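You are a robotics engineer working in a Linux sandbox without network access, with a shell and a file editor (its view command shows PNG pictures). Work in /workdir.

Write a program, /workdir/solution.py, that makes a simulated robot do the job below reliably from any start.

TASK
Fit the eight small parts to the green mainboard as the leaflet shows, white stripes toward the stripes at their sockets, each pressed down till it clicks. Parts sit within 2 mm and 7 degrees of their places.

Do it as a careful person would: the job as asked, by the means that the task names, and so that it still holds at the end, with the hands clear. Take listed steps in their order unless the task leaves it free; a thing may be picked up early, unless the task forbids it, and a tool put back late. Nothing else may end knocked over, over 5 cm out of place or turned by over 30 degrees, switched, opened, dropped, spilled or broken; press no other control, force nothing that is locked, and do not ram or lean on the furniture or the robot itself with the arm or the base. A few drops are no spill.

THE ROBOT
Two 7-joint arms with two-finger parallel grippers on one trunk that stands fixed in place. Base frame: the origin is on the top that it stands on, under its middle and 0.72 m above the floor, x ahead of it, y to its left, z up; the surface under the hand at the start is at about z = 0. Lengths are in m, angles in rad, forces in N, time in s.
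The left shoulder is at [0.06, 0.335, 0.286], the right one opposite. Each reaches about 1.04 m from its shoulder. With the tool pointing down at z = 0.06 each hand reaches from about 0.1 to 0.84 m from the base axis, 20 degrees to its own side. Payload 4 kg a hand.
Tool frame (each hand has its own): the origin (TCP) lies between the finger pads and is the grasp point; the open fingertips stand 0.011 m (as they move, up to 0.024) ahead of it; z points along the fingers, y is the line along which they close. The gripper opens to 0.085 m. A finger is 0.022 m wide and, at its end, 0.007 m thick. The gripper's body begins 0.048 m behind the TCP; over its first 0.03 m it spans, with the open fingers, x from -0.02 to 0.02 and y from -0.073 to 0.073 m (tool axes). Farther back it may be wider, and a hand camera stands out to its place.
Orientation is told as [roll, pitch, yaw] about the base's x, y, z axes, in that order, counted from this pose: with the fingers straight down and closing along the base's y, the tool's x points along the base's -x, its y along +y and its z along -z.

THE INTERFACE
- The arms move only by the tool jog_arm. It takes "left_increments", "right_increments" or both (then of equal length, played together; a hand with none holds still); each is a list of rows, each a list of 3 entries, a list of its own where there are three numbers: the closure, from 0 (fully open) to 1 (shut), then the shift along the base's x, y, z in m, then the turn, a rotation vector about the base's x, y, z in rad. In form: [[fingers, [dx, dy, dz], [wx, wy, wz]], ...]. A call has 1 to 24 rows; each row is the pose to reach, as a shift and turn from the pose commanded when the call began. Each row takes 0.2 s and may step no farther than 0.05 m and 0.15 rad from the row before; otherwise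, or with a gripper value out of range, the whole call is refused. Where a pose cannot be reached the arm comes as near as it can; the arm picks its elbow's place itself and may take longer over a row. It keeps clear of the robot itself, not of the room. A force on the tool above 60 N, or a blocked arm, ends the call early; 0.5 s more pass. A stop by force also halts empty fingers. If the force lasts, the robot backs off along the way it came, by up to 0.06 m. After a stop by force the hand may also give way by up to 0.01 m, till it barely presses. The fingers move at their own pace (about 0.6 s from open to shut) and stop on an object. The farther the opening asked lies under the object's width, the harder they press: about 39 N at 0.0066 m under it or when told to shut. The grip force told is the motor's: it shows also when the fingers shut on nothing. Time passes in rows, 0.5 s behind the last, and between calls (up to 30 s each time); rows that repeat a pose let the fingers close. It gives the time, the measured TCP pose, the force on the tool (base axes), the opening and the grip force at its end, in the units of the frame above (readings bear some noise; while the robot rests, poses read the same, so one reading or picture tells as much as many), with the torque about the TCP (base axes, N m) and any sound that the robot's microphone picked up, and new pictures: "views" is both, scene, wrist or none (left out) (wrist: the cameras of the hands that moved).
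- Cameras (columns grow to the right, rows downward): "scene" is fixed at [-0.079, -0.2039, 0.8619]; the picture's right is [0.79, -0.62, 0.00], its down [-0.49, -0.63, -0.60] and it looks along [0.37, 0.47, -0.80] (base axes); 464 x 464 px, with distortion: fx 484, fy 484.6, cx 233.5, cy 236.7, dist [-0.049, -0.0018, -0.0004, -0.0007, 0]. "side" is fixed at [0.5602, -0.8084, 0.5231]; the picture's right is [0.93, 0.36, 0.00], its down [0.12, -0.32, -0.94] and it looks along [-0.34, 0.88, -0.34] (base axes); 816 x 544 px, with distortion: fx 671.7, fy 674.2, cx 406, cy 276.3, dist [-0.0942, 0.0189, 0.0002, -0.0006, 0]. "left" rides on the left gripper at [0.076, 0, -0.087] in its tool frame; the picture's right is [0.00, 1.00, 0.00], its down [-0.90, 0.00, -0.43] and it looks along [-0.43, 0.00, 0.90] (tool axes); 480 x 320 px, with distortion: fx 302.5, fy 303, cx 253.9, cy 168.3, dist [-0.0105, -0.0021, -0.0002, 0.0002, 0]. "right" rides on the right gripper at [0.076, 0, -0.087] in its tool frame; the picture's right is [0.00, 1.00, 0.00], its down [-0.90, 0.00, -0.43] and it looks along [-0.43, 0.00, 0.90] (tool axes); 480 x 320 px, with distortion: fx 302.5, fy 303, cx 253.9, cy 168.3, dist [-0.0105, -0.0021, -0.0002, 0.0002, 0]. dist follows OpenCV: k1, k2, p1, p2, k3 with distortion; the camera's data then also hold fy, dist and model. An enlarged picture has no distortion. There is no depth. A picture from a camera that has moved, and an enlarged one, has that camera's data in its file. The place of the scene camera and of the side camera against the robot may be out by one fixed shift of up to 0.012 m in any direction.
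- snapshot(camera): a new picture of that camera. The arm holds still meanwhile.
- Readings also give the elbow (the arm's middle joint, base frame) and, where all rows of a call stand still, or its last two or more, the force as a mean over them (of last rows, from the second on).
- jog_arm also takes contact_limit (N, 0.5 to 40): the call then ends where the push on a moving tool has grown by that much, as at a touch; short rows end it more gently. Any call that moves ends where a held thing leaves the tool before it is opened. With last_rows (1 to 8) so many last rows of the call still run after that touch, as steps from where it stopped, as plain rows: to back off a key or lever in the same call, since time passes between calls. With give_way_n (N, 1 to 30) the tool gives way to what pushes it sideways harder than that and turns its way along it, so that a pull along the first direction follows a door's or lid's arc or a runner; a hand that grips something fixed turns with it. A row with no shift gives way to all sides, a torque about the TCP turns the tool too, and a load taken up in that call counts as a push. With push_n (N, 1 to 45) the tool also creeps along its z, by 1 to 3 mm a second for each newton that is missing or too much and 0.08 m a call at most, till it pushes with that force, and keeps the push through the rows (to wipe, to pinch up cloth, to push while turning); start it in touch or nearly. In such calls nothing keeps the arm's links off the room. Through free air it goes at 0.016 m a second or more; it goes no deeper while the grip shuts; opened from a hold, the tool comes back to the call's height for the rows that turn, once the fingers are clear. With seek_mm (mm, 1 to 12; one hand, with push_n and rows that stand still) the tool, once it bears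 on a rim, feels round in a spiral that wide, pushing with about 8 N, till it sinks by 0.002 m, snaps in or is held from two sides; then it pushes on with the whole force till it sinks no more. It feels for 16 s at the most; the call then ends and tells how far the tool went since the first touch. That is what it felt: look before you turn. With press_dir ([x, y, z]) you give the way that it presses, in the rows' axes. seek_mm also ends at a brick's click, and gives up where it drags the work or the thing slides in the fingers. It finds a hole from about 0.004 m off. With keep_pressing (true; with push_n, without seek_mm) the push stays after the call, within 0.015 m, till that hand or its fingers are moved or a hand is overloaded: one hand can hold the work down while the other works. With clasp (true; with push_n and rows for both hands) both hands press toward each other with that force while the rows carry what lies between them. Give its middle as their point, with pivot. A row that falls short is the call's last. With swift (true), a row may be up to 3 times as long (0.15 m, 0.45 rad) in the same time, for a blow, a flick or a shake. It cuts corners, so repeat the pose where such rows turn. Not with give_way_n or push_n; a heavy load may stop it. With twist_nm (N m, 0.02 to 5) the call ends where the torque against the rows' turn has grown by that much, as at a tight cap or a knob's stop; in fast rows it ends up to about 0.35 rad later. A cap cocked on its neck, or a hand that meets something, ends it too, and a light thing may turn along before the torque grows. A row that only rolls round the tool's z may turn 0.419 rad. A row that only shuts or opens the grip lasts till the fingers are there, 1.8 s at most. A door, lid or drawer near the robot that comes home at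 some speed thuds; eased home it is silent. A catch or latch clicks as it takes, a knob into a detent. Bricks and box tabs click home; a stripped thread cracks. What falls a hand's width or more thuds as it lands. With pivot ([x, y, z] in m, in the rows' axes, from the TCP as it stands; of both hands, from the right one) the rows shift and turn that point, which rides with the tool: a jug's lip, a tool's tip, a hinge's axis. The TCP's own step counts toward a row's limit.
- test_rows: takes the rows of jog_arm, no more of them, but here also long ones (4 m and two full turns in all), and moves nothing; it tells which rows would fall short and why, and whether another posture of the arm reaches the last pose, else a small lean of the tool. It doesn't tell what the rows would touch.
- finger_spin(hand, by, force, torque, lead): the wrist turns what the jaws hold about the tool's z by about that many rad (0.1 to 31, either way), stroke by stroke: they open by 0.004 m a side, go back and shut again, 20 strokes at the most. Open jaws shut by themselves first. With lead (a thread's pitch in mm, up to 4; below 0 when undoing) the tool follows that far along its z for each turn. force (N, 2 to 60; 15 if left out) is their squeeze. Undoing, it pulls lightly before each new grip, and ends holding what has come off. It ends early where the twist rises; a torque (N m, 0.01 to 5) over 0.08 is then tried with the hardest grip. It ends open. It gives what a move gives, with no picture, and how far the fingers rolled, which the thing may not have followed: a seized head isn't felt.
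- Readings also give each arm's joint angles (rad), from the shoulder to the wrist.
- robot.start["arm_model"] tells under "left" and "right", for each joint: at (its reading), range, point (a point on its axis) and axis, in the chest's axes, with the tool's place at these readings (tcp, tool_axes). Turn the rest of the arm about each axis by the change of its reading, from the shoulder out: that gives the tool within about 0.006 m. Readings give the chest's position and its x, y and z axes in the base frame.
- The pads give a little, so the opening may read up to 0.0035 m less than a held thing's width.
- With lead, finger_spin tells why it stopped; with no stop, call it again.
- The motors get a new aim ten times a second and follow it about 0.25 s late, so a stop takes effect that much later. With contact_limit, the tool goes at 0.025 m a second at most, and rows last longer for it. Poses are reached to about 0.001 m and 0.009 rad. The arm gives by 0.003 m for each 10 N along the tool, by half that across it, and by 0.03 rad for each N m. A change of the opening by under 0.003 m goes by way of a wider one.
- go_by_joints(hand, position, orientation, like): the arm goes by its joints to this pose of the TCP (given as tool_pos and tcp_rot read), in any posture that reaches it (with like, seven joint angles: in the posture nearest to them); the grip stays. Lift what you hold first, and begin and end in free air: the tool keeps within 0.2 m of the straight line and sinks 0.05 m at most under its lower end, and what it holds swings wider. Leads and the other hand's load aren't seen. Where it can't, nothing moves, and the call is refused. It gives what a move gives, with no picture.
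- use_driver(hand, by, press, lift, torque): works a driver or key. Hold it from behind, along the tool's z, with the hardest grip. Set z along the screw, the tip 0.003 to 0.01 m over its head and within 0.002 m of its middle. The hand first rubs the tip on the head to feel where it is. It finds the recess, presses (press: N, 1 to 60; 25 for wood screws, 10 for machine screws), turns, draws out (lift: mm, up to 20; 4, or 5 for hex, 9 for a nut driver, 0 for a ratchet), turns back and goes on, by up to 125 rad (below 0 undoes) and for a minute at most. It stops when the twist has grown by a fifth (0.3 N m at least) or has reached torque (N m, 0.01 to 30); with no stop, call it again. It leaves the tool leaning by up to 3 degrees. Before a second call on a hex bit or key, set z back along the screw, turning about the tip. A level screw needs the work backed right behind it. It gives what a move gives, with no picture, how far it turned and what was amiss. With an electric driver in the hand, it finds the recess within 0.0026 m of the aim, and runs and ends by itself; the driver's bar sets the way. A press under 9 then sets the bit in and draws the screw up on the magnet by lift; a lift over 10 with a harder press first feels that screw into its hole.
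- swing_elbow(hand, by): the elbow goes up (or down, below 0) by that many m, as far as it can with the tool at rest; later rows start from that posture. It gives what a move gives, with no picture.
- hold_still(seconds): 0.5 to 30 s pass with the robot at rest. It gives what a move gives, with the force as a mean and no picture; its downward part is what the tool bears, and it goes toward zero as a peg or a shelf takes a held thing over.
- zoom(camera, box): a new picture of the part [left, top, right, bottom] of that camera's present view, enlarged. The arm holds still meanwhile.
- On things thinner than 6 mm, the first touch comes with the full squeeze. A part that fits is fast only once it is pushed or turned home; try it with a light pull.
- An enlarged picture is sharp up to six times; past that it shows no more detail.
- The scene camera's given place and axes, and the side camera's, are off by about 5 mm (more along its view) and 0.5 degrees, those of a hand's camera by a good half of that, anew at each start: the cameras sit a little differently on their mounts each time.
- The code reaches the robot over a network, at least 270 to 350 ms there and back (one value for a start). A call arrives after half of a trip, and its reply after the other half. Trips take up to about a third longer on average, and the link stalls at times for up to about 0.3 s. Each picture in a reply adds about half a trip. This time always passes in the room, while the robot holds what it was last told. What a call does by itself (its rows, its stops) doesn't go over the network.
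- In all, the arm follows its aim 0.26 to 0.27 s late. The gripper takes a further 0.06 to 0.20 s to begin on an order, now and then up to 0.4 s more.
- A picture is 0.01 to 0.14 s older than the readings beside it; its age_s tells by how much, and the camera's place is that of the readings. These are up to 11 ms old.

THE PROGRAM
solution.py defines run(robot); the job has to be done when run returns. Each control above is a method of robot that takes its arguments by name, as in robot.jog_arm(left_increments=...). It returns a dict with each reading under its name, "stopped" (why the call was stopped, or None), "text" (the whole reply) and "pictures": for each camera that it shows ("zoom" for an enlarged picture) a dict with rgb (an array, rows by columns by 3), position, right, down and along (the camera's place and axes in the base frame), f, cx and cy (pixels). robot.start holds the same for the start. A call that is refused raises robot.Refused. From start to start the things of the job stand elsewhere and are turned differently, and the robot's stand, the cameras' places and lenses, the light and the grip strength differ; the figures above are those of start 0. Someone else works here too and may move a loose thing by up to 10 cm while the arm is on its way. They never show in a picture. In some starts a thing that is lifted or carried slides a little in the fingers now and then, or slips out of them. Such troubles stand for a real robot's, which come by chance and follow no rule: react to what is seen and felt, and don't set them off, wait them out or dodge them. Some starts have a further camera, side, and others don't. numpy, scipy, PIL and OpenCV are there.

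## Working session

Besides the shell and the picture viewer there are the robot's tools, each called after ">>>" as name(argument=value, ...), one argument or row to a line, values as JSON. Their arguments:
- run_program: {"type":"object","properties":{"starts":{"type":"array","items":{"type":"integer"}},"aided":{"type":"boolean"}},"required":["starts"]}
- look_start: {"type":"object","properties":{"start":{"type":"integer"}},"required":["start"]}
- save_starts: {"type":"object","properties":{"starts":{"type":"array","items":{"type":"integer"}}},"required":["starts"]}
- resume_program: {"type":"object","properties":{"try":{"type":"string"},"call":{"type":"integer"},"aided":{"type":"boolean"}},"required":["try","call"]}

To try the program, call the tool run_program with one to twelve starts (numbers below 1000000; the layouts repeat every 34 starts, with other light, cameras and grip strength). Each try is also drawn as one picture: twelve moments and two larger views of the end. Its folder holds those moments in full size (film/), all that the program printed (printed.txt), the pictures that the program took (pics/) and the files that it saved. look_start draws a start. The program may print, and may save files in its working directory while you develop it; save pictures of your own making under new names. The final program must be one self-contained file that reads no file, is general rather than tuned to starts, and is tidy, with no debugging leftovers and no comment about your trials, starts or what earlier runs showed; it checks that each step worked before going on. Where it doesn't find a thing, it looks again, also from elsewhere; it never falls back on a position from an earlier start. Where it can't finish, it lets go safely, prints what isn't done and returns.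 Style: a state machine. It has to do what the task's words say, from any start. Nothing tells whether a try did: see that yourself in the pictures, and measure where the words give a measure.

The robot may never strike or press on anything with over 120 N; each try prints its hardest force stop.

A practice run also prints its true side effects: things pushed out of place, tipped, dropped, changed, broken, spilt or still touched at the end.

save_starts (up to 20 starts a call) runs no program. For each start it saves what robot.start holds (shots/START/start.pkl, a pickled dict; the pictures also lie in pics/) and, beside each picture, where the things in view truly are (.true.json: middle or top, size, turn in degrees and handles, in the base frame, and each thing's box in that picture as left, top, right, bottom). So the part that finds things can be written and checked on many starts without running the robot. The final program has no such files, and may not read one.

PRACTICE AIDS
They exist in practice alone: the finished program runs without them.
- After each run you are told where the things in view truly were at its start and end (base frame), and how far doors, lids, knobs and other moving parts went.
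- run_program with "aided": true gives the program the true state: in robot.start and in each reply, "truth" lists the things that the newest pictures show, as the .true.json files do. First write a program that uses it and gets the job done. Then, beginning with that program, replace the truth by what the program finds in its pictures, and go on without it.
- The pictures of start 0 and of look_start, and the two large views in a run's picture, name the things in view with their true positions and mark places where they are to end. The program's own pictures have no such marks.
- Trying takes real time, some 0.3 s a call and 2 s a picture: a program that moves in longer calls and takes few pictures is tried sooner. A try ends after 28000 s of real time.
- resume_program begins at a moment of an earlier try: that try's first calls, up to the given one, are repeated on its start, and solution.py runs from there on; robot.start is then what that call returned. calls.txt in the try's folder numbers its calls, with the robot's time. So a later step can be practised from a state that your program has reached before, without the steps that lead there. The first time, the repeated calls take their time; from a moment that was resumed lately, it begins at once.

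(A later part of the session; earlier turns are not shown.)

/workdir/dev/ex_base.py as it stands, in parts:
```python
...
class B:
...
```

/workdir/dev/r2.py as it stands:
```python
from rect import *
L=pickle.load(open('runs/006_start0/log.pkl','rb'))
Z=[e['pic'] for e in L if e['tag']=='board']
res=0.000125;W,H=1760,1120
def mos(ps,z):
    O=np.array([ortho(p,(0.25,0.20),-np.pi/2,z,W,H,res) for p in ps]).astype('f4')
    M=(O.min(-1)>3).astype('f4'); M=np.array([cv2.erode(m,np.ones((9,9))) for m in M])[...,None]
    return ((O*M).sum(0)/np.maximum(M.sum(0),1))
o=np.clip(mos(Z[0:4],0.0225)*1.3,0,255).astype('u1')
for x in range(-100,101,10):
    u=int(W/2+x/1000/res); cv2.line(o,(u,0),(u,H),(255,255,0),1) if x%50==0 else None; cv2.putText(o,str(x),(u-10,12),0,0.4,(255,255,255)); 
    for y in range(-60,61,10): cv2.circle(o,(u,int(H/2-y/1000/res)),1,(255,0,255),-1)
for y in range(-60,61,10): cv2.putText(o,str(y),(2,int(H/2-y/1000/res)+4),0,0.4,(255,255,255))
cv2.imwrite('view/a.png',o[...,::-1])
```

View /workdir/view/a.png

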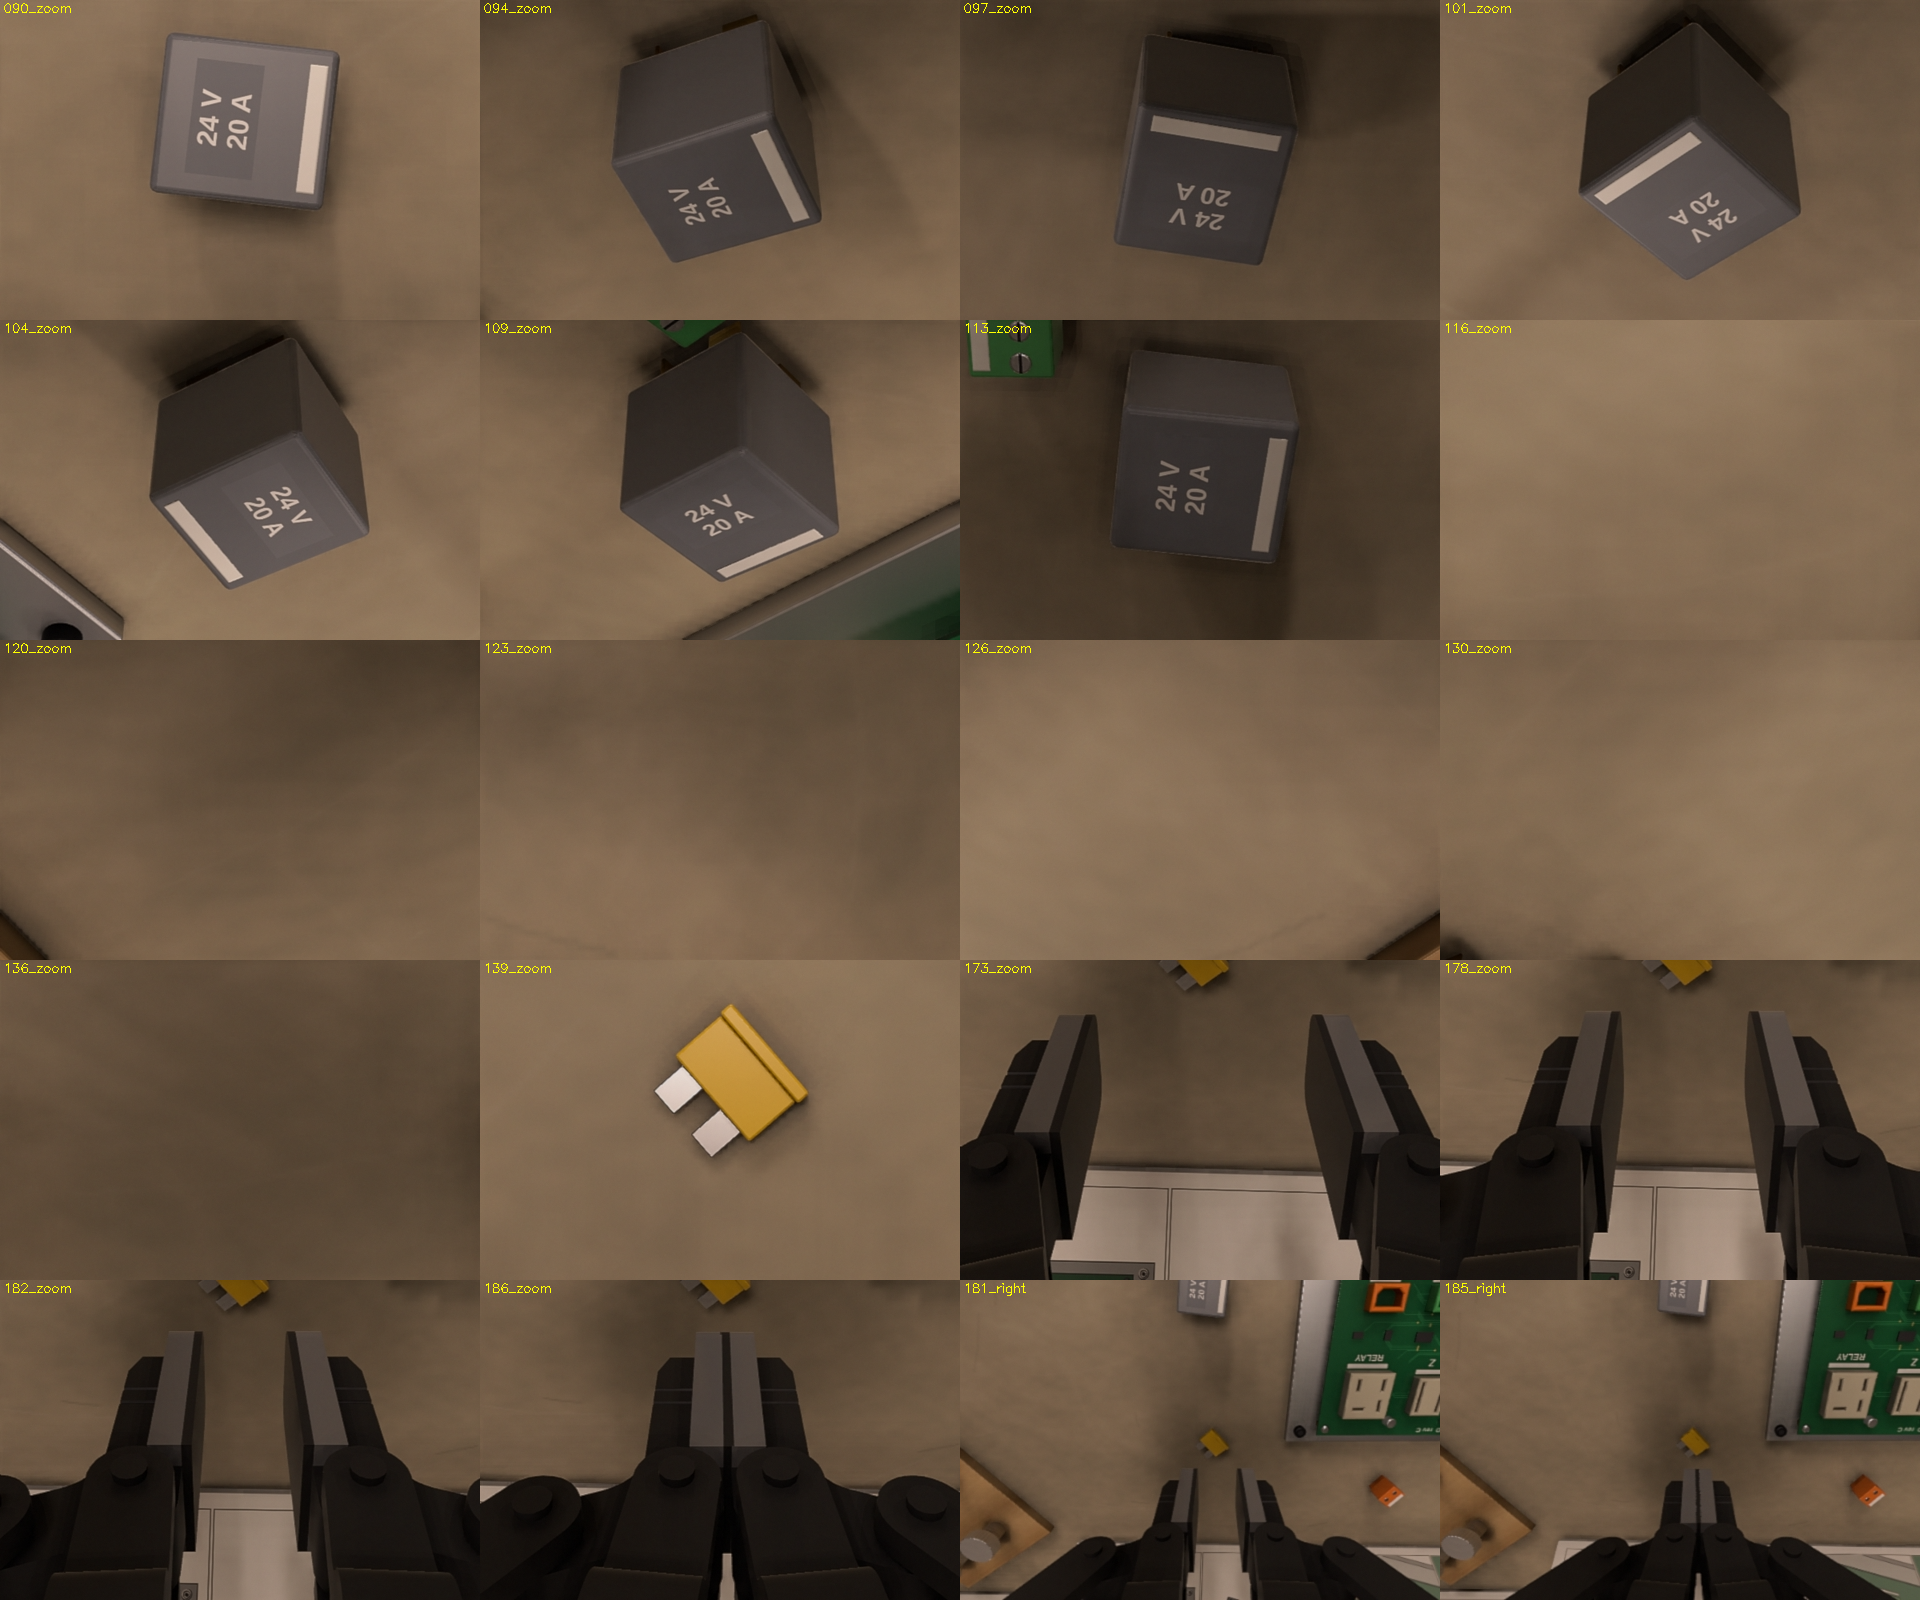

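View /workdir/view/b.png

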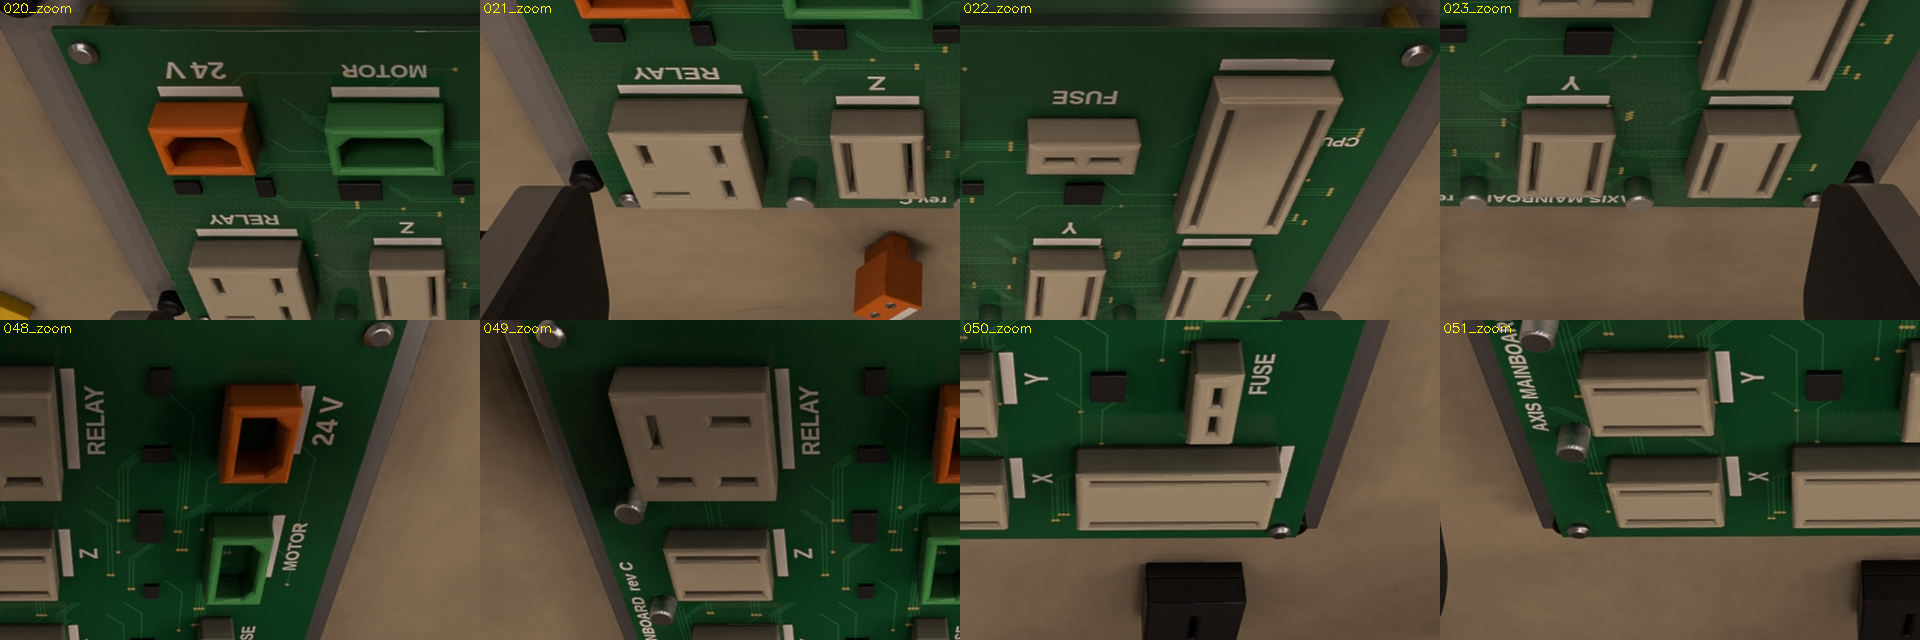

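```bash
cd /workdir; python3 dev/r2.py
```

```text
(no output)
```

View /workdir/view/a.png

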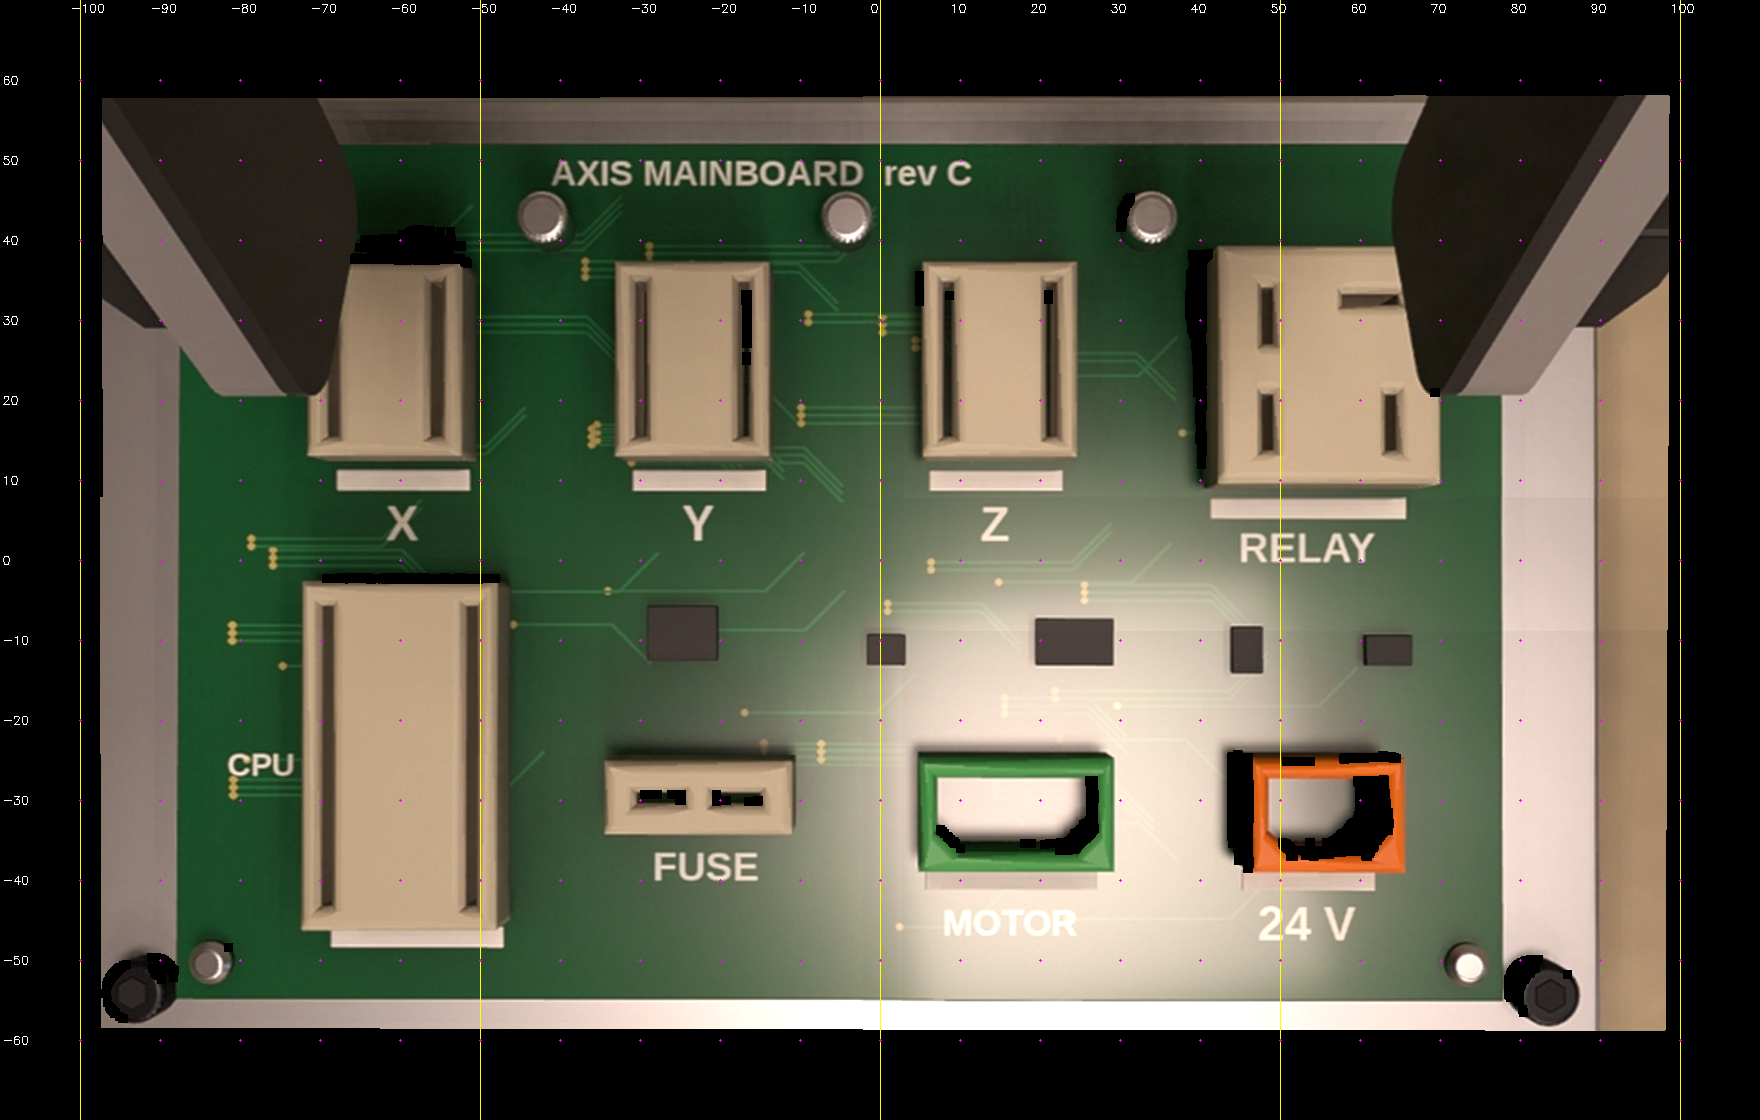

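```bash
mkdir -p /workdir/src; cd /workdir; cat > src/a_head.py <<'E'
"""Fits the eight small parts to the mainboard in the leaflet's order.

Vision: the board and the parts are box models whose colours and edges are matched to the
hand cameras' pictures; each hand camera is calibrated on the board. Motion: grasps, postures
and paths are chosen with an arm model and a clearance model. The job is the state machine Job.
Poses are 4 x 4 matrices in the base frame; the box models are written in mm.
"""
import heapq
import itertools
import math

import cv2
import numpy as np
from scipy.spatial.transform import Rotation

MM = 0.001
X, Y, Z = np.eye(3)
HANDS = ("left", "right")


def turn(vector):
    return cv2.Rodrigues(np.asarray(vector, float))[0]


def turn_vector(matrix):
    return Rotation.from_matrix(matrix[:3, :3]).as_rotvec()


def pose(position=(0, 0, 0), rotation=None):
    out = np.eye(4)
    out[:3, 3] = position
    if rotation is not None:
        out[:3, :3] = rotation
    return out


def inverse(frame):
    return pose(-frame[:3, :3].T @ frame[:3, 3], frame[:3, :3].T)


def apply(frame, points):
    return np.asarray(points) @ frame[:3, :3].T + frame[:3, 3]


def shifted(frame, shift):
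    return pose(frame[:3, 3] + shift, frame[:3, :3])


def nudged(frame, step, pivot):
    """The frame shifted by step[:3] and turned by step[3:] about the pivot."""
    rotation = turn(step[3:])
    return pose(pivot + step[:3] + rotation @ (frame[:3, 3] - pivot), rotation @ frame[:3, :3])


def apart(first, second):
    """Distance and angle between two poses."""
    cosine = (np.trace(first[:3, :3].T @ second[:3, :3]) - 1) / 2
    return np.linalg.norm(first[:3, 3] - second[:3, 3]), math.acos(np.clip(cosine, -1, 1))


def unit(vectors):
    return vectors / np.maximum(np.linalg.norm(vectors, axis=-1, keepdims=True), 1e-12)


E
cat > src/b_shape.py <<'E'
# ---------------------------------------------------------------- box models

COLOURS = {
    "table": (165, 150, 122), "white": (215, 213, 210), "black": (32, 32, 32),
    "blue": (38, 80, 150), "navy": (40, 52, 115), "red": (150, 32, 28),
    "orange": (205, 105, 38), "green": (60, 150, 68), "yellow": (205, 172, 35),
    "grey": (88, 90, 94), "brass": (125, 95, 35), "metal": (165, 165, 168),
    "pcb": (28, 90, 48), "ivory": (185, 180, 160), "slot": (70, 66, 56), "hand": (40, 40, 40),
}
MATERIAL = {name: index for index, name in enumerate(COLOURS)}


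def box(material, x, y, width, depth, foot, top, fillet=0.0):
    return (MATERIAL[material], x - width / 2, y - depth / 2, foot,
            x + width / 2, y + depth / 2, top, fillet)


def decal(material, x, y, width, depth, height):
    return box(material, x, y, width, depth, height - 0.02, height + 0.06)


class Shape:
    """Axis-parallel boxes with a material each, and sample points along their edges."""

    def __init__(self, boxes, pitch=1.2):
        table = np.array(boxes, float)
        self.material = table[:, 0].astype(int)
        self.low, self.high, self.fillet = table[:, 1:4] * MM, table[:, 4:7] * MM, table[:, 7] * MM
        self.bounds = np.array([self.low.min(0), self.high.max(0)])
        self.centre = self.bounds.mean(0)
        self.size = self.bounds[1] - self.bounds[0]
        self.radius = np.linalg.norm(self.size) / 2
        self.corners = np.array([corner for low, high in zip(self.low, self.high)
                                 for corner in itertools.product(*zip(low, high))])
        rows = []
        for index, size in enumerate(self.high - self.low):
            ends = [(0.5,) if length < 0.15 * MM else (0, 1) for length in size]
            for axis in range(3):
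                count = int(size[axis] / (pitch * MM) + 0.3)
                ends_here = ends[:axis] + [(np.arange(count) + 0.5) / max(count, 1)] + ends[axis + 1:]
                rows += [(index, axis) + share for share in itertools.product(*ends_here)]
        rows = np.array(rows)
        self.owner, self.share = rows[:, 0].astype(int), rows[:, 2:]
        self.tangent = np.eye(3)[rows[:, 1].astype(int)]
        self.outward = (2 * self.share - 1) * (1 - self.tangent)
        self.points = self.low[self.owner] + self.share * (self.high - self.low)[self.owner]

    def cast(self, origin, rays):
        """Range, box and face axis of what each ray meets first; the range is inf at a miss."""
        with np.errstate(divide="ignore", invalid="ignore"):
            slope = (1 / rays).astype(np.float32)
            low, high = (self.low - origin).astype(np.float32), (self.high - origin).astype(np.float32)
            entries, leave = [], np.inf
            for axis in range(3):
                first, second = slope[:, axis, None] * low[:, axis], slope[:, axis, None] * high[:, axis]
                entries.append(np.minimum(first, second))
                leave = np.minimum(leave, np.maximum(first, second))
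            enter = np.maximum(np.maximum(entries[0], entries[1]), entries[2])
            enter = np.where((enter <= leave) & (enter > 0), enter, np.inf)
        rows, hit = np.arange(len(rays)), enter.argmin(1)
        return enter[rows, hit], hit, np.argmax([entry[rows, hit] for entry in entries], axis=0)


def cast_scene(bodies, origin, rays):
    """Range, material, face axis and body of the first hit among (shape, pose) bodies."""
    count = len(rays)
    reach, material = np.full(count, np.inf), np.zeros(count, int)
    face, body = np.zeros(count, int), np.full(count, -1)
    for index, (shape, frame) in enumerate(bodies):
        start, local = apply(inverse(frame), origin), rays @ frame[:3, :3]
        middle = shape.centre - start
        near = np.flatnonzero(middle @ middle - (local @ middle) ** 2 < shape.radius ** 2)
        if len(near):
            distance, hit, axis = shape.cast(start, local[near])
            first = distance < reach[near]
            near = near[first]
            reach[near], material[near] = distance[first], shape.material[hit[first]]
            face[near], body[near] = axis[first], index
    return reach, material, face, body


E
cat > src/d_view.py <<'E'
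# ---------------------------------------------------------------- pictures and edge fitting

TONE_AXES = np.array([[1, -1, 0], [0.5, 0.5, -1], [1 / 3, 1 / 3, 1 / 3]], np.float32)


def tone(rgb):
    """Red-green, yellow-blue and brightness on a log scale, where light and cast only add."""
    return np.log(np.asarray(rgb, np.float32) + 6) @ TONE_AXES.T


TONES = tone(list(COLOURS.values()))


def sample(image, pixels):
    """Bilinear values of an image at pixels (rows, columns, 2)."""
    return cv2.remap(image, pixels.astype(np.float32), None, cv2.INTER_LINEAR,
                     borderMode=cv2.BORDER_REPLICATE)


class View:
    """A picture with its camera; `cover` lists the bodies of the hand that hide part of it."""

    def __init__(self, picture, frame=None, cover=()):
        self.rgb = cv2.GaussianBlur(np.asarray(picture["rgb"], np.float32), (0, 0), 0.6)
        self.focal = np.array([picture["f"], picture.get("fy", picture["f"])])
        self.middle = np.array([picture["cx"], picture["cy"]])
        self.distortion = np.array(picture.get("dist", np.zeros(5)), float)
        self.size = np.array(self.rgb.shape[1::-1])
        self.frame = told_camera(picture) if frame is None else frame
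        self.cover = list(cover)

    @property
    def eye(self):
        return self.frame[:3, 3]

    def project(self, points):
        local = (points - self.eye) @ self.frame[:3, :3]
        flat = np.clip(local[..., :2] / np.maximum(local[..., 2:], 1e-3), -1.5, 1.5)
        x, y = flat[..., 0], flat[..., 1]
        k1, k2, p1, p2, k3 = self.distortion
        square = x * x + y * y
        scale = 1 + square * (k1 + square * (k2 + square * k3))
        bent = np.stack([x * scale + 2 * p1 * x * y + p2 * (square + 2 * x * x),
                         y * scale + 2 * p2 * x * y + p1 * (square + 2 * y * y)], -1)
        return bent * self.focal + self.middle - 0.5

    def rays(self, pixels):
        flat = (np.reshape(pixels, (-1, 1, 2)) + 0.5 - self.middle) / self.focal
        flat = cv2.undistortPoints(flat.astype(float), np.eye(3), self.distortion)[:, 0]
        return unit(np.column_stack([flat, np.ones(len(flat))])) @ self.frame[:3, :3].T

    def on_plane(self, pixels, height):
        rays = self.rays(pixels)
        return self.eye + rays * (height - self.eye[2]) / np.minimum(rays[:, 2:], -1e-3)

    def holds(self, pixels, margin=2):
        return np.all((pixels >= margin) & (pixels <= self.size - 1 - margin), axis=-1)

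    def pixel_size(self, point):
        return max((point - self.eye) @ self.frame[:3, 2], 0.02) / self.focal[0]


def told_camera(picture):
    axes = np.array([picture["right"], picture["down"], picture["along"]], float).T
    return pose(picture["position"], Rotation.from_matrix(axes).as_matrix())


class Outline:
    """The edge points of a shape that one view shows, with the contrast expected across each."""

    def __init__(self, view, shape, frame, others=()):
        self.view = view
        points = apply(frame, shape.points)
        index = np.flatnonzero(view.holds(view.project(points), 4))
        bodies = [(shape, frame)] + list(others) + view.cover
        distance = np.linalg.norm(points[index] - view.eye, axis=1)
        sight = (points[index] - view.eye) / distance[:, None]
        index = index[cast_scene(bodies, view.eye, sight)[0] > distance - 0.4 * MM]
        points, sight = points[index], unit(points[index] - view.eye)
        across = np.cross(shape.tangent[index] @ frame[:3, :3].T, sight)
        lengthwise = np.linalg.norm(across, axis=1)
        across = unit(across)
        gap = max(0.2 * MM, 0.9 * view.pixel_size(apply(frame, shape.centre)))
        sides = [cast_scene(bodies, view.eye, unit(points + side * gap * across - view.eye))
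                 for side in (1, -1)]
        (range_a, material_a, face_a, body_a), (range_b, material_b, face_b, body_b) = sides
        leap = np.abs(np.minimum(range_a, 9) - np.minimum(range_b, 9)) > 6 * gap + 1.5 * MM
        keep = (material_a != material_b) | (face_a != face_b) | leap
        keep &= ((body_a == 0) | (body_b == 0)) & (lengthwise > 0.3)
        keep &= (material_a != MATERIAL["hand"]) & (material_b != MATERIAL["hand"])
        contrast = (TONES[material_a] - TONES[material_b]) * (1, 1, 0.7)
        strength = np.linalg.norm(contrast, axis=1)
        shiny = (material_a == MATERIAL["metal"]) | (material_b == MATERIAL["metal"])
        certain = (strength > 0.3) & ~shiny
        outward, fillet = shape.outward[index], shape.fillet[shape.owner[index]]
        local_across = across @ frame[:3, :3]
        facing = outward * (sight @ frame[:3, :3])
        rim = (facing.max(1) > 0) & (facing.min(1) < 0)
        side = np.sign(np.sum(outward * local_across, axis=1))[:, None]
        bulge = np.where(rim[:, None], side * local_across, unit(outward))
        self.index = index[keep]
        self.offset = (fillet[:, None] * (bulge - outward))[keep]
        self.points = shape.points[self.index] + self.offset
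        self.across = local_across[keep]
        self.contrast = (unit(contrast) * certain[:, None])[keep]
        self.weight = (lengthwise * np.where(certain, 1.0, np.where(rim, 0.4, 0.15)))[keep]

    def measure(self, frame, reach):
        """Finds each edge within reach: the plane through the eye that holds it, and a weight."""
        view = self.view
        points, across = apply(frame, self.points), self.across @ frame[:3, :3].T
        if not len(points):
            return points, np.zeros(0)
        sight = unit(points - view.eye)
        pixel = view.pixel_size(points.mean(0))
        step = max(0.5 * pixel, reach / 14)
        count = max(int(reach / step), 3) + 3
        offsets = np.arange(-count, count + 1) * step
        centre = view.project(points)
        normal = (view.project(points + MM * across) - centre) / MM
        along = (view.project(points + MM * np.cross(sight, across)) - centre) / MM
        line = centre[:, None] + offsets[:, None] * normal[:, None]
        profile = sum(sample(view.rgb, line + slide * MM * along[:, None]) for slide in (-0.35, 0, 0.35)) / 3
        ahead, behind = profile[:, 4:], profile[:, :-4]
        slope = np.linalg.norm(profile[:, 3:-1] - profile[:, 1:-3] + 0.5 * (ahead - behind), axis=2)
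        change = (tone(ahead) - tone(behind)) * (1, 1, 0.7)
        agreement = np.einsum("nkc,nc->nk", unit(change), self.contrast)
        agreement = np.where(self.contrast.any(1)[:, None], np.clip(0.3 + 1.5 * agreement, 0, 1), 1)
        relative = slope / (np.linalg.norm(ahead + behind, axis=2) / 2 + 40)
        quality = relative ** 2 / (relative ** 2 + 0.13 ** 2) * agreement
        peak = (slope[:, 1:-1] >= slope[:, 2:]) & (slope[:, 1:-1] > slope[:, :-2])
        nearness = np.exp(-0.5 * (offsets[3:-3] / max(0.6 * reach, 1.5 * pixel)) ** 2)
        merit = quality[:, 1:-1] * peak * nearness
        rows, best = np.arange(len(points)), merit.argmax(1) + 1
        before, top, after = (slope[rows, best + k] for k in (-1, 0, 1))
        found = offsets[best + 2] + step * np.clip(0.5 * (after - before) / (2 * top - before - after + 1e-6), -1, 1)
        weight = self.weight * quality[rows, best] * peak[rows, best - 1]
        seen = unit(points + found[:, None] * across - view.eye)
        return unit(across - np.sum(across * seen, axis=1)[:, None] * seen), weight


def fit_edges(views, shape, frame, slack, reaches, others=(), prior=None):
    """Refines a pose on the edges seen; returns it with the share of edges that agree.

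    The columns of `slack` (6 x n) are the shifts and turns about the shape's centre that the
    pose may take, each as long as its standard deviation from the prior (default: the guess).
    """
    prior = frame if prior is None else prior
    pivot = apply(prior, shape.centre)
    start = np.concatenate([apply(frame, shape.centre) - pivot, turn_vector(frame @ inverse(prior))])
    state = np.linalg.lstsq(slack, start, rcond=None)[0]
    agreeing = total = 0.0
    for reach in reaches:
        outlines = [Outline(view, shape, frame, others) for view in views]
        for _ in range(2):
            measured = [outline.measure(frame, reach) for outline in outlines]
            for _ in range(3):
                centre = apply(frame, shape.centre)
                matrix, vector = np.eye(len(state)), -state
                agreeing = total = 0.0
                for outline, (normal, weight) in zip(outlines, measured):
                    points = apply(frame, outline.points)
                    error = np.sum(normal * (points - outline.view.eye), axis=1)
                    pixel = outline.view.pixel_size(centre)
                    scale = max(0.3 * reach, 0.12 * MM, 0.4 * pixel)
                    trust = weight / (1 + (error / scale) ** 2) ** 2 / (2.5 * scale) ** 2
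                    rows = np.hstack([normal, np.cross(points - centre, normal)]) @ slack
                    matrix += rows.T @ (rows * trust[:, None])
                    vector -= rows.T @ (error * trust)
                    agreeing += np.sum(weight * np.exp(-0.5 * (error / max(0.25 * MM, 0.7 * pixel)) ** 2))
                    total += outline.weight.sum()
                state = state + np.linalg.solve(matrix, vector)
                frame = nudged(prior, slack @ state, pivot)
    return frame, agreeing / (total + 5)


def slack_of(shifts, turns, axes=np.eye(3)):
    """Slack with these standard deviations (m, rad) along and about the columns of `axes`."""
    slack = np.zeros((6, 6))
    slack[:3, :3], slack[3:, 3:] = axes * shifts, axes * turns
    return slack


E
cat > dev/common.py <<'E'
import glob, pickle, sys, os, time, json
def load(*names):
    src=''.join(open(f).read() for f in sorted(glob.glob('/workdir/src/*.py')) if not names or os.path.basename(f)[0] in names)
    open('/tmp/_lib.py','w').write(src)
    g={}; exec(compile(src,'/tmp/_lib.py','exec'),g); return g
import numpy as np, cv2
np.set_printoptions(precision=3,suppress=True,linewidth=170)
def overlay(g,view,shape,frame,others=(),sc=1,img=None,gain=None):
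    if img is None:
        gain=gain or 130/np.median(view.rgb.max(-1))
        img=cv2.resize(np.clip(view.rgb*gain,0,255).astype('u1'),None,fx=sc,fy=sc,interpolation=cv2.INTER_CUBIC)
    o=g['Outline'](view,shape,frame,others)
    px=(view.project(g['apply'](frame,o.points))+0.5)*sc-0.5
    for p,c in zip(px,o.contrast.any(1)):
        cv2.circle(img,(int(round(p[0]*16)),int(round(p[1]*16))),10,(0,255,255) if c else (255,0,255),-1,cv2.LINE_AA,4)
    return img
def sheet(ims,cols,path='/workdir/view/a.png'):
    h=max(i.shape[0] for i in ims); w=max(i.shape[1] for i in ims); rows=(len(ims)+cols-1)//cols
    M=np.zeros((rows*h,cols*w,3),np.uint8)
    for k,i in enumerate(ims): M[k//cols*h:k//cols*h+i.shape[0],k%cols*w:k%cols*w+i.shape[1]]=i
    cv2.imwrite(path,M[...,::-1])
E
cat > dev/fitmodel.py <<'E'
from common import *
def bundle(g,build,params,views,frames,pitch,reaches,psig=1.0,slack=None,fixed=(),priors=None):
    """free params + one pose per view; returns params, frames, per-view agreement"""
    names=[k for k in params if k not in fixed]; p0=dict(params); p=dict(params)
    priors=priors or list(frames); frames=list(frames)
    for reach in reaches:
        sh=g['Shape'](build(p),pitch)
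        D=[]
        for k in names:
            q=dict(p); q[k]+=0.01; t=np.array(build(q),float); lo,hi=t[:,1:4]*1e-3,t[:,4:7]*1e-3
            D.append((lo[sh.owner]+sh.share*(hi-lo)[sh.owner]-sh.points)/0.01)
        D=np.array(D); n=len(names)
        H=np.eye(n)/psig**2; b=-np.array([p[k]-p0[k] for k in names])/psig**2; ag=[]
        for i,v in enumerate(views):
            frames[i],a=g['fit_edges']([v],sh,frames[i],slack,[reach],prior=priors[i]); ag.append(a)
            o=g['Outline'](v,sh,frames[i]); nrm,w=o.measure(frames[i],reach)
            pts=g['apply'](frames[i],o.points); err=np.sum(nrm*(pts-v.eye),1); c=g['apply'](frames[i],sh.centre)
            sc=max(0.3*reach,0.12e-3,0.4*v.pixel_size(c)); tr=w/(1+(err/sc)**2)**2/(2.5*sc)**2
            Jp=np.einsum('knc,nc->nk',D[:,o.index],nrm@frames[i][:3,:3]); Jx=np.hstack([nrm,np.cross(pts-c,nrm)])@slack
            Hxx=np.eye(Jx.shape[1])+Jx.T@(Jx*tr[:,None]); Hpx=Jp.T@(Jx*tr[:,None])
            H+=Jp.T@(Jp*tr[:,None])-Hpx@np.linalg.solve(Hxx,Hpx.T); b-=Jp.T@(err*tr)
        d=np.linalg.solve(H,b); sd=np.sqrt(np.diag(np.linalg.inv(H)))
        for k,x in zip(names,d): p[k]+=x
    print({k:(round(float(p[k]),2),round(float(s),2)) for k,s in zip(names,sd)}); print('agree',np.round(ag,2))
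    return p,frames
E
cat > dev/fitboard.py <<'E'
from fitmodel import *
g=load('a','b','d'); globals().update({k:v for k,v in g.items() if k[0]!='_'})
P=dict(pw=174,pd=112,pz=13.6,bw=198,bd=124,bz=4,
 x1=-56.7,x2=-18.2,x3=20.05,dy=26.5,dw=19.3,dd=24.4,dz=22.1,dsx=6.35,dsw=1.3,dsd=20,
 rx=61.2,ry=25.6,rw=28,rd=30,rz=24.5,
 cx=-54.7,cy=-23.1,cw=24.6,cd=43.4,cz=22.1,csx=8.9,csd=38,
 fx=-17.4,fy=-28.2,fw=23.6,fd=9.3,fz=22.1,fsx=4.6,fsw=6,fsd=1.4,
 mx=22.2,my=-30.4,mw=24.4,md=14.4,mz=22.1,ox=61.3,oy=-30.4,ow=19,
 sg=2.8,sd=2.6,sw1=17.4,sw2=25.8,sw3=22.6,sw4=22.6,sw5=17.4,sz=13.7,
 r1x=-7.6,r1y=6.2,r2x=-7.6,r2y=-7.2,r3x=7.8,r3y=-7.2,r4x=5.2,r4y=8.2,rsw=1.6,rsd=7.2,
 c1x=-20.6,c1y=-8.2,c1w=9,c1d=7,c2x=6.2,c2y=-10.2,c2w=5,c2d=4,c3x=31,c3y=-9.2,c3w=10,c3d=6,c4x=53.5,c4y=-10.2,c4w=4,c4d=6,c5x=72,c5y=-10.2,c5w=6,c5d=4,chz=15)
def build(p):
    class o: pass
    o.__dict__ if 0 else None
    q=type('q',(),p); B=[box('metal',0,0,q.bw,q.bd,0,q.bz),box('pcb',0,0,q.pw,q.pd,q.pz-1.6,q.pz)]
    def stripe(x,y,d,w): B.append(decal('white',x,y-d/2-q.sg,w,q.sd,q.sz))
    for x in(q.x1,q.x2,q.x3):
        B.append(box('ivory',x,q.dy,q.dw,q.dd,q.pz,q.dz)); stripe(x,q.dy,q.dd,q.sw1)
        for s in(-1,1): B.append(decal('slot',x+s*q.dsx,q.dy,q.dsw,q.dsd,q.dz))
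    B.append(box('ivory',q.rx,q.ry,q.rw,q.rd,q.pz,q.rz)); stripe(q.rx,q.ry,q.rd,q.sw2)
    for x,y in((q.r1x,q.r1y),(q.r2x,q.r2y),(q.r3x,q.r3y)): B.append(decal('slot',q.rx+x,q.ry+y,q.rsw,q.rsd,q.rz))
    B.append(decal('slot',q.rx+q.r4x,q.ry+q.r4y,q.rsd,q.rsw,q.rz))
    B.append(box('ivory',q.cx,q.cy,q.cw,q.cd,q.pz,q.cz)); stripe(q.cx,q.cy,q.cd,q.sw3)
    for s in(-1,1): B.append(decal('slot',q.cx+s*q.csx,q.cy,q.dsw,q.csd,q.cz))
    B.append(box('ivory',q.fx,q.fy,q.fw,q.fd,q.pz,q.fz))
    for s in(-1,1): B.append(decal('slot',q.fx+s*q.fsx,q.fy,q.fsw,q.fsd,q.fz))
    B.append(box('green',q.mx,q.my,q.mw,q.md,q.pz,q.mz)); stripe(q.mx,q.my,q.md,q.sw4)
    B.append(box('orange',q.ox,q.oy,q.ow,q.md,q.pz,q.mz)); stripe(q.ox,q.oy,q.md,q.sw5)
    for i in range(1,6): B.append(box('black',p[f'c{i}x'],p[f'c{i}y'],p[f'c{i}w'],p[f'c{i}d'],q.pz,q.chz))
    return B
def hand_cover(e,h='right'):
    r=e['read']; R=Rotation.from_euler('xyz',r[h+'_tcp_rot']).as_matrix()@np.diag([-1.,1,-1]); w=r[h+'_gripper_width']*500
    return [(Shape([box('hand',0,s*(w+7),26,18,-30,14) for s in(-1,1)]+[box('hand',0,s*(w+15),40,44,-70,-18) for s in (-1,1)],100),pose(r[h+'_tool_pos'],R))]
if __name__=='__main__':
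    L=[e for e in pickle.load(open('runs/006_start0/log.pkl','rb')) if e['tag'] in('board full','board')]
    V=[View(e['pic'],cover=hand_cover(e)) for e in L]
    F0=pose((0.249,0.2052,0),turn(-Z*np.pi/2)); sh=Shape(build(P),2.0)
    sl=slack_of([2e-3]*3,[0.005]*3); frames=[]
    for e,v in zip(L,V):
        if e['tag']=='board full':
            F,a=fit_edges([v],sh,F0,sl,[6e-3,4e-3,2e-3,1e-3]); print(F[:3,3]*1000,turn_vector(F@inverse(F0))*1000,a)
        frames.append(F)
    p,fr=bundle(g,build,P,V,frames,2.0,[1.5e-3,1.5e-3,1e-3,1e-3,.7e-3,.7e-3,.5e-3,.5e-3,.5e-3],slack=sl,fixed=('pz','pw'),psig=2)
    pickle.dump((p,fr),open('dev/board.pkl','wb'))
    sh=Shape(build(p),1.5)
    sheet([overlay(g,V[i],sh,fr[i],sc=1.3) for i in(0,1,2,3,11,14,31,33,34)],3)
E
time python3 dev/fitboard.py
```

```text
Traceback (most recent call last):
  File "/workdir/dev/fitboard.py", line 36, in <module>
    V=[View(e['pic'],cover=hand_cover(e)) for e in L]
                           ~~~~~~~~~~^^^
  File "/workdir/dev/fitboard.py", line 33, in hand_cover
    return [(Shape([box('hand',0,s*(w+7),26,18,-30,14) for s in(-1,1)]+[box('hand',0,s*(w+15),40,44,-70,-18) for s in (-1,1)],100),pose(r[h+'_tool_pos'],R))]
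             ~~~~~^^^^^^^^^^^^^^^^^^^^^^^^^^^^^^^^^^^^^^^^^^^^^^^^^^^^^^^^^^^^^^^^^^^^^^^^^^^^^^^^^^^^^^^^^^^^^^^^^^^^^^^^^^^^^^^^
  File "/tmp/_lib.py", line 107, in __init__
    self.owner, self.share = rows[:, 0].astype(int), rows[:, 2:]
                             ~~~~^^^^^^
IndexError: too many indices for array: array is 1-dimensional, but 2 were indexed

real	0m1.972s
user	0m1.116s
sys	0m0.339s
```

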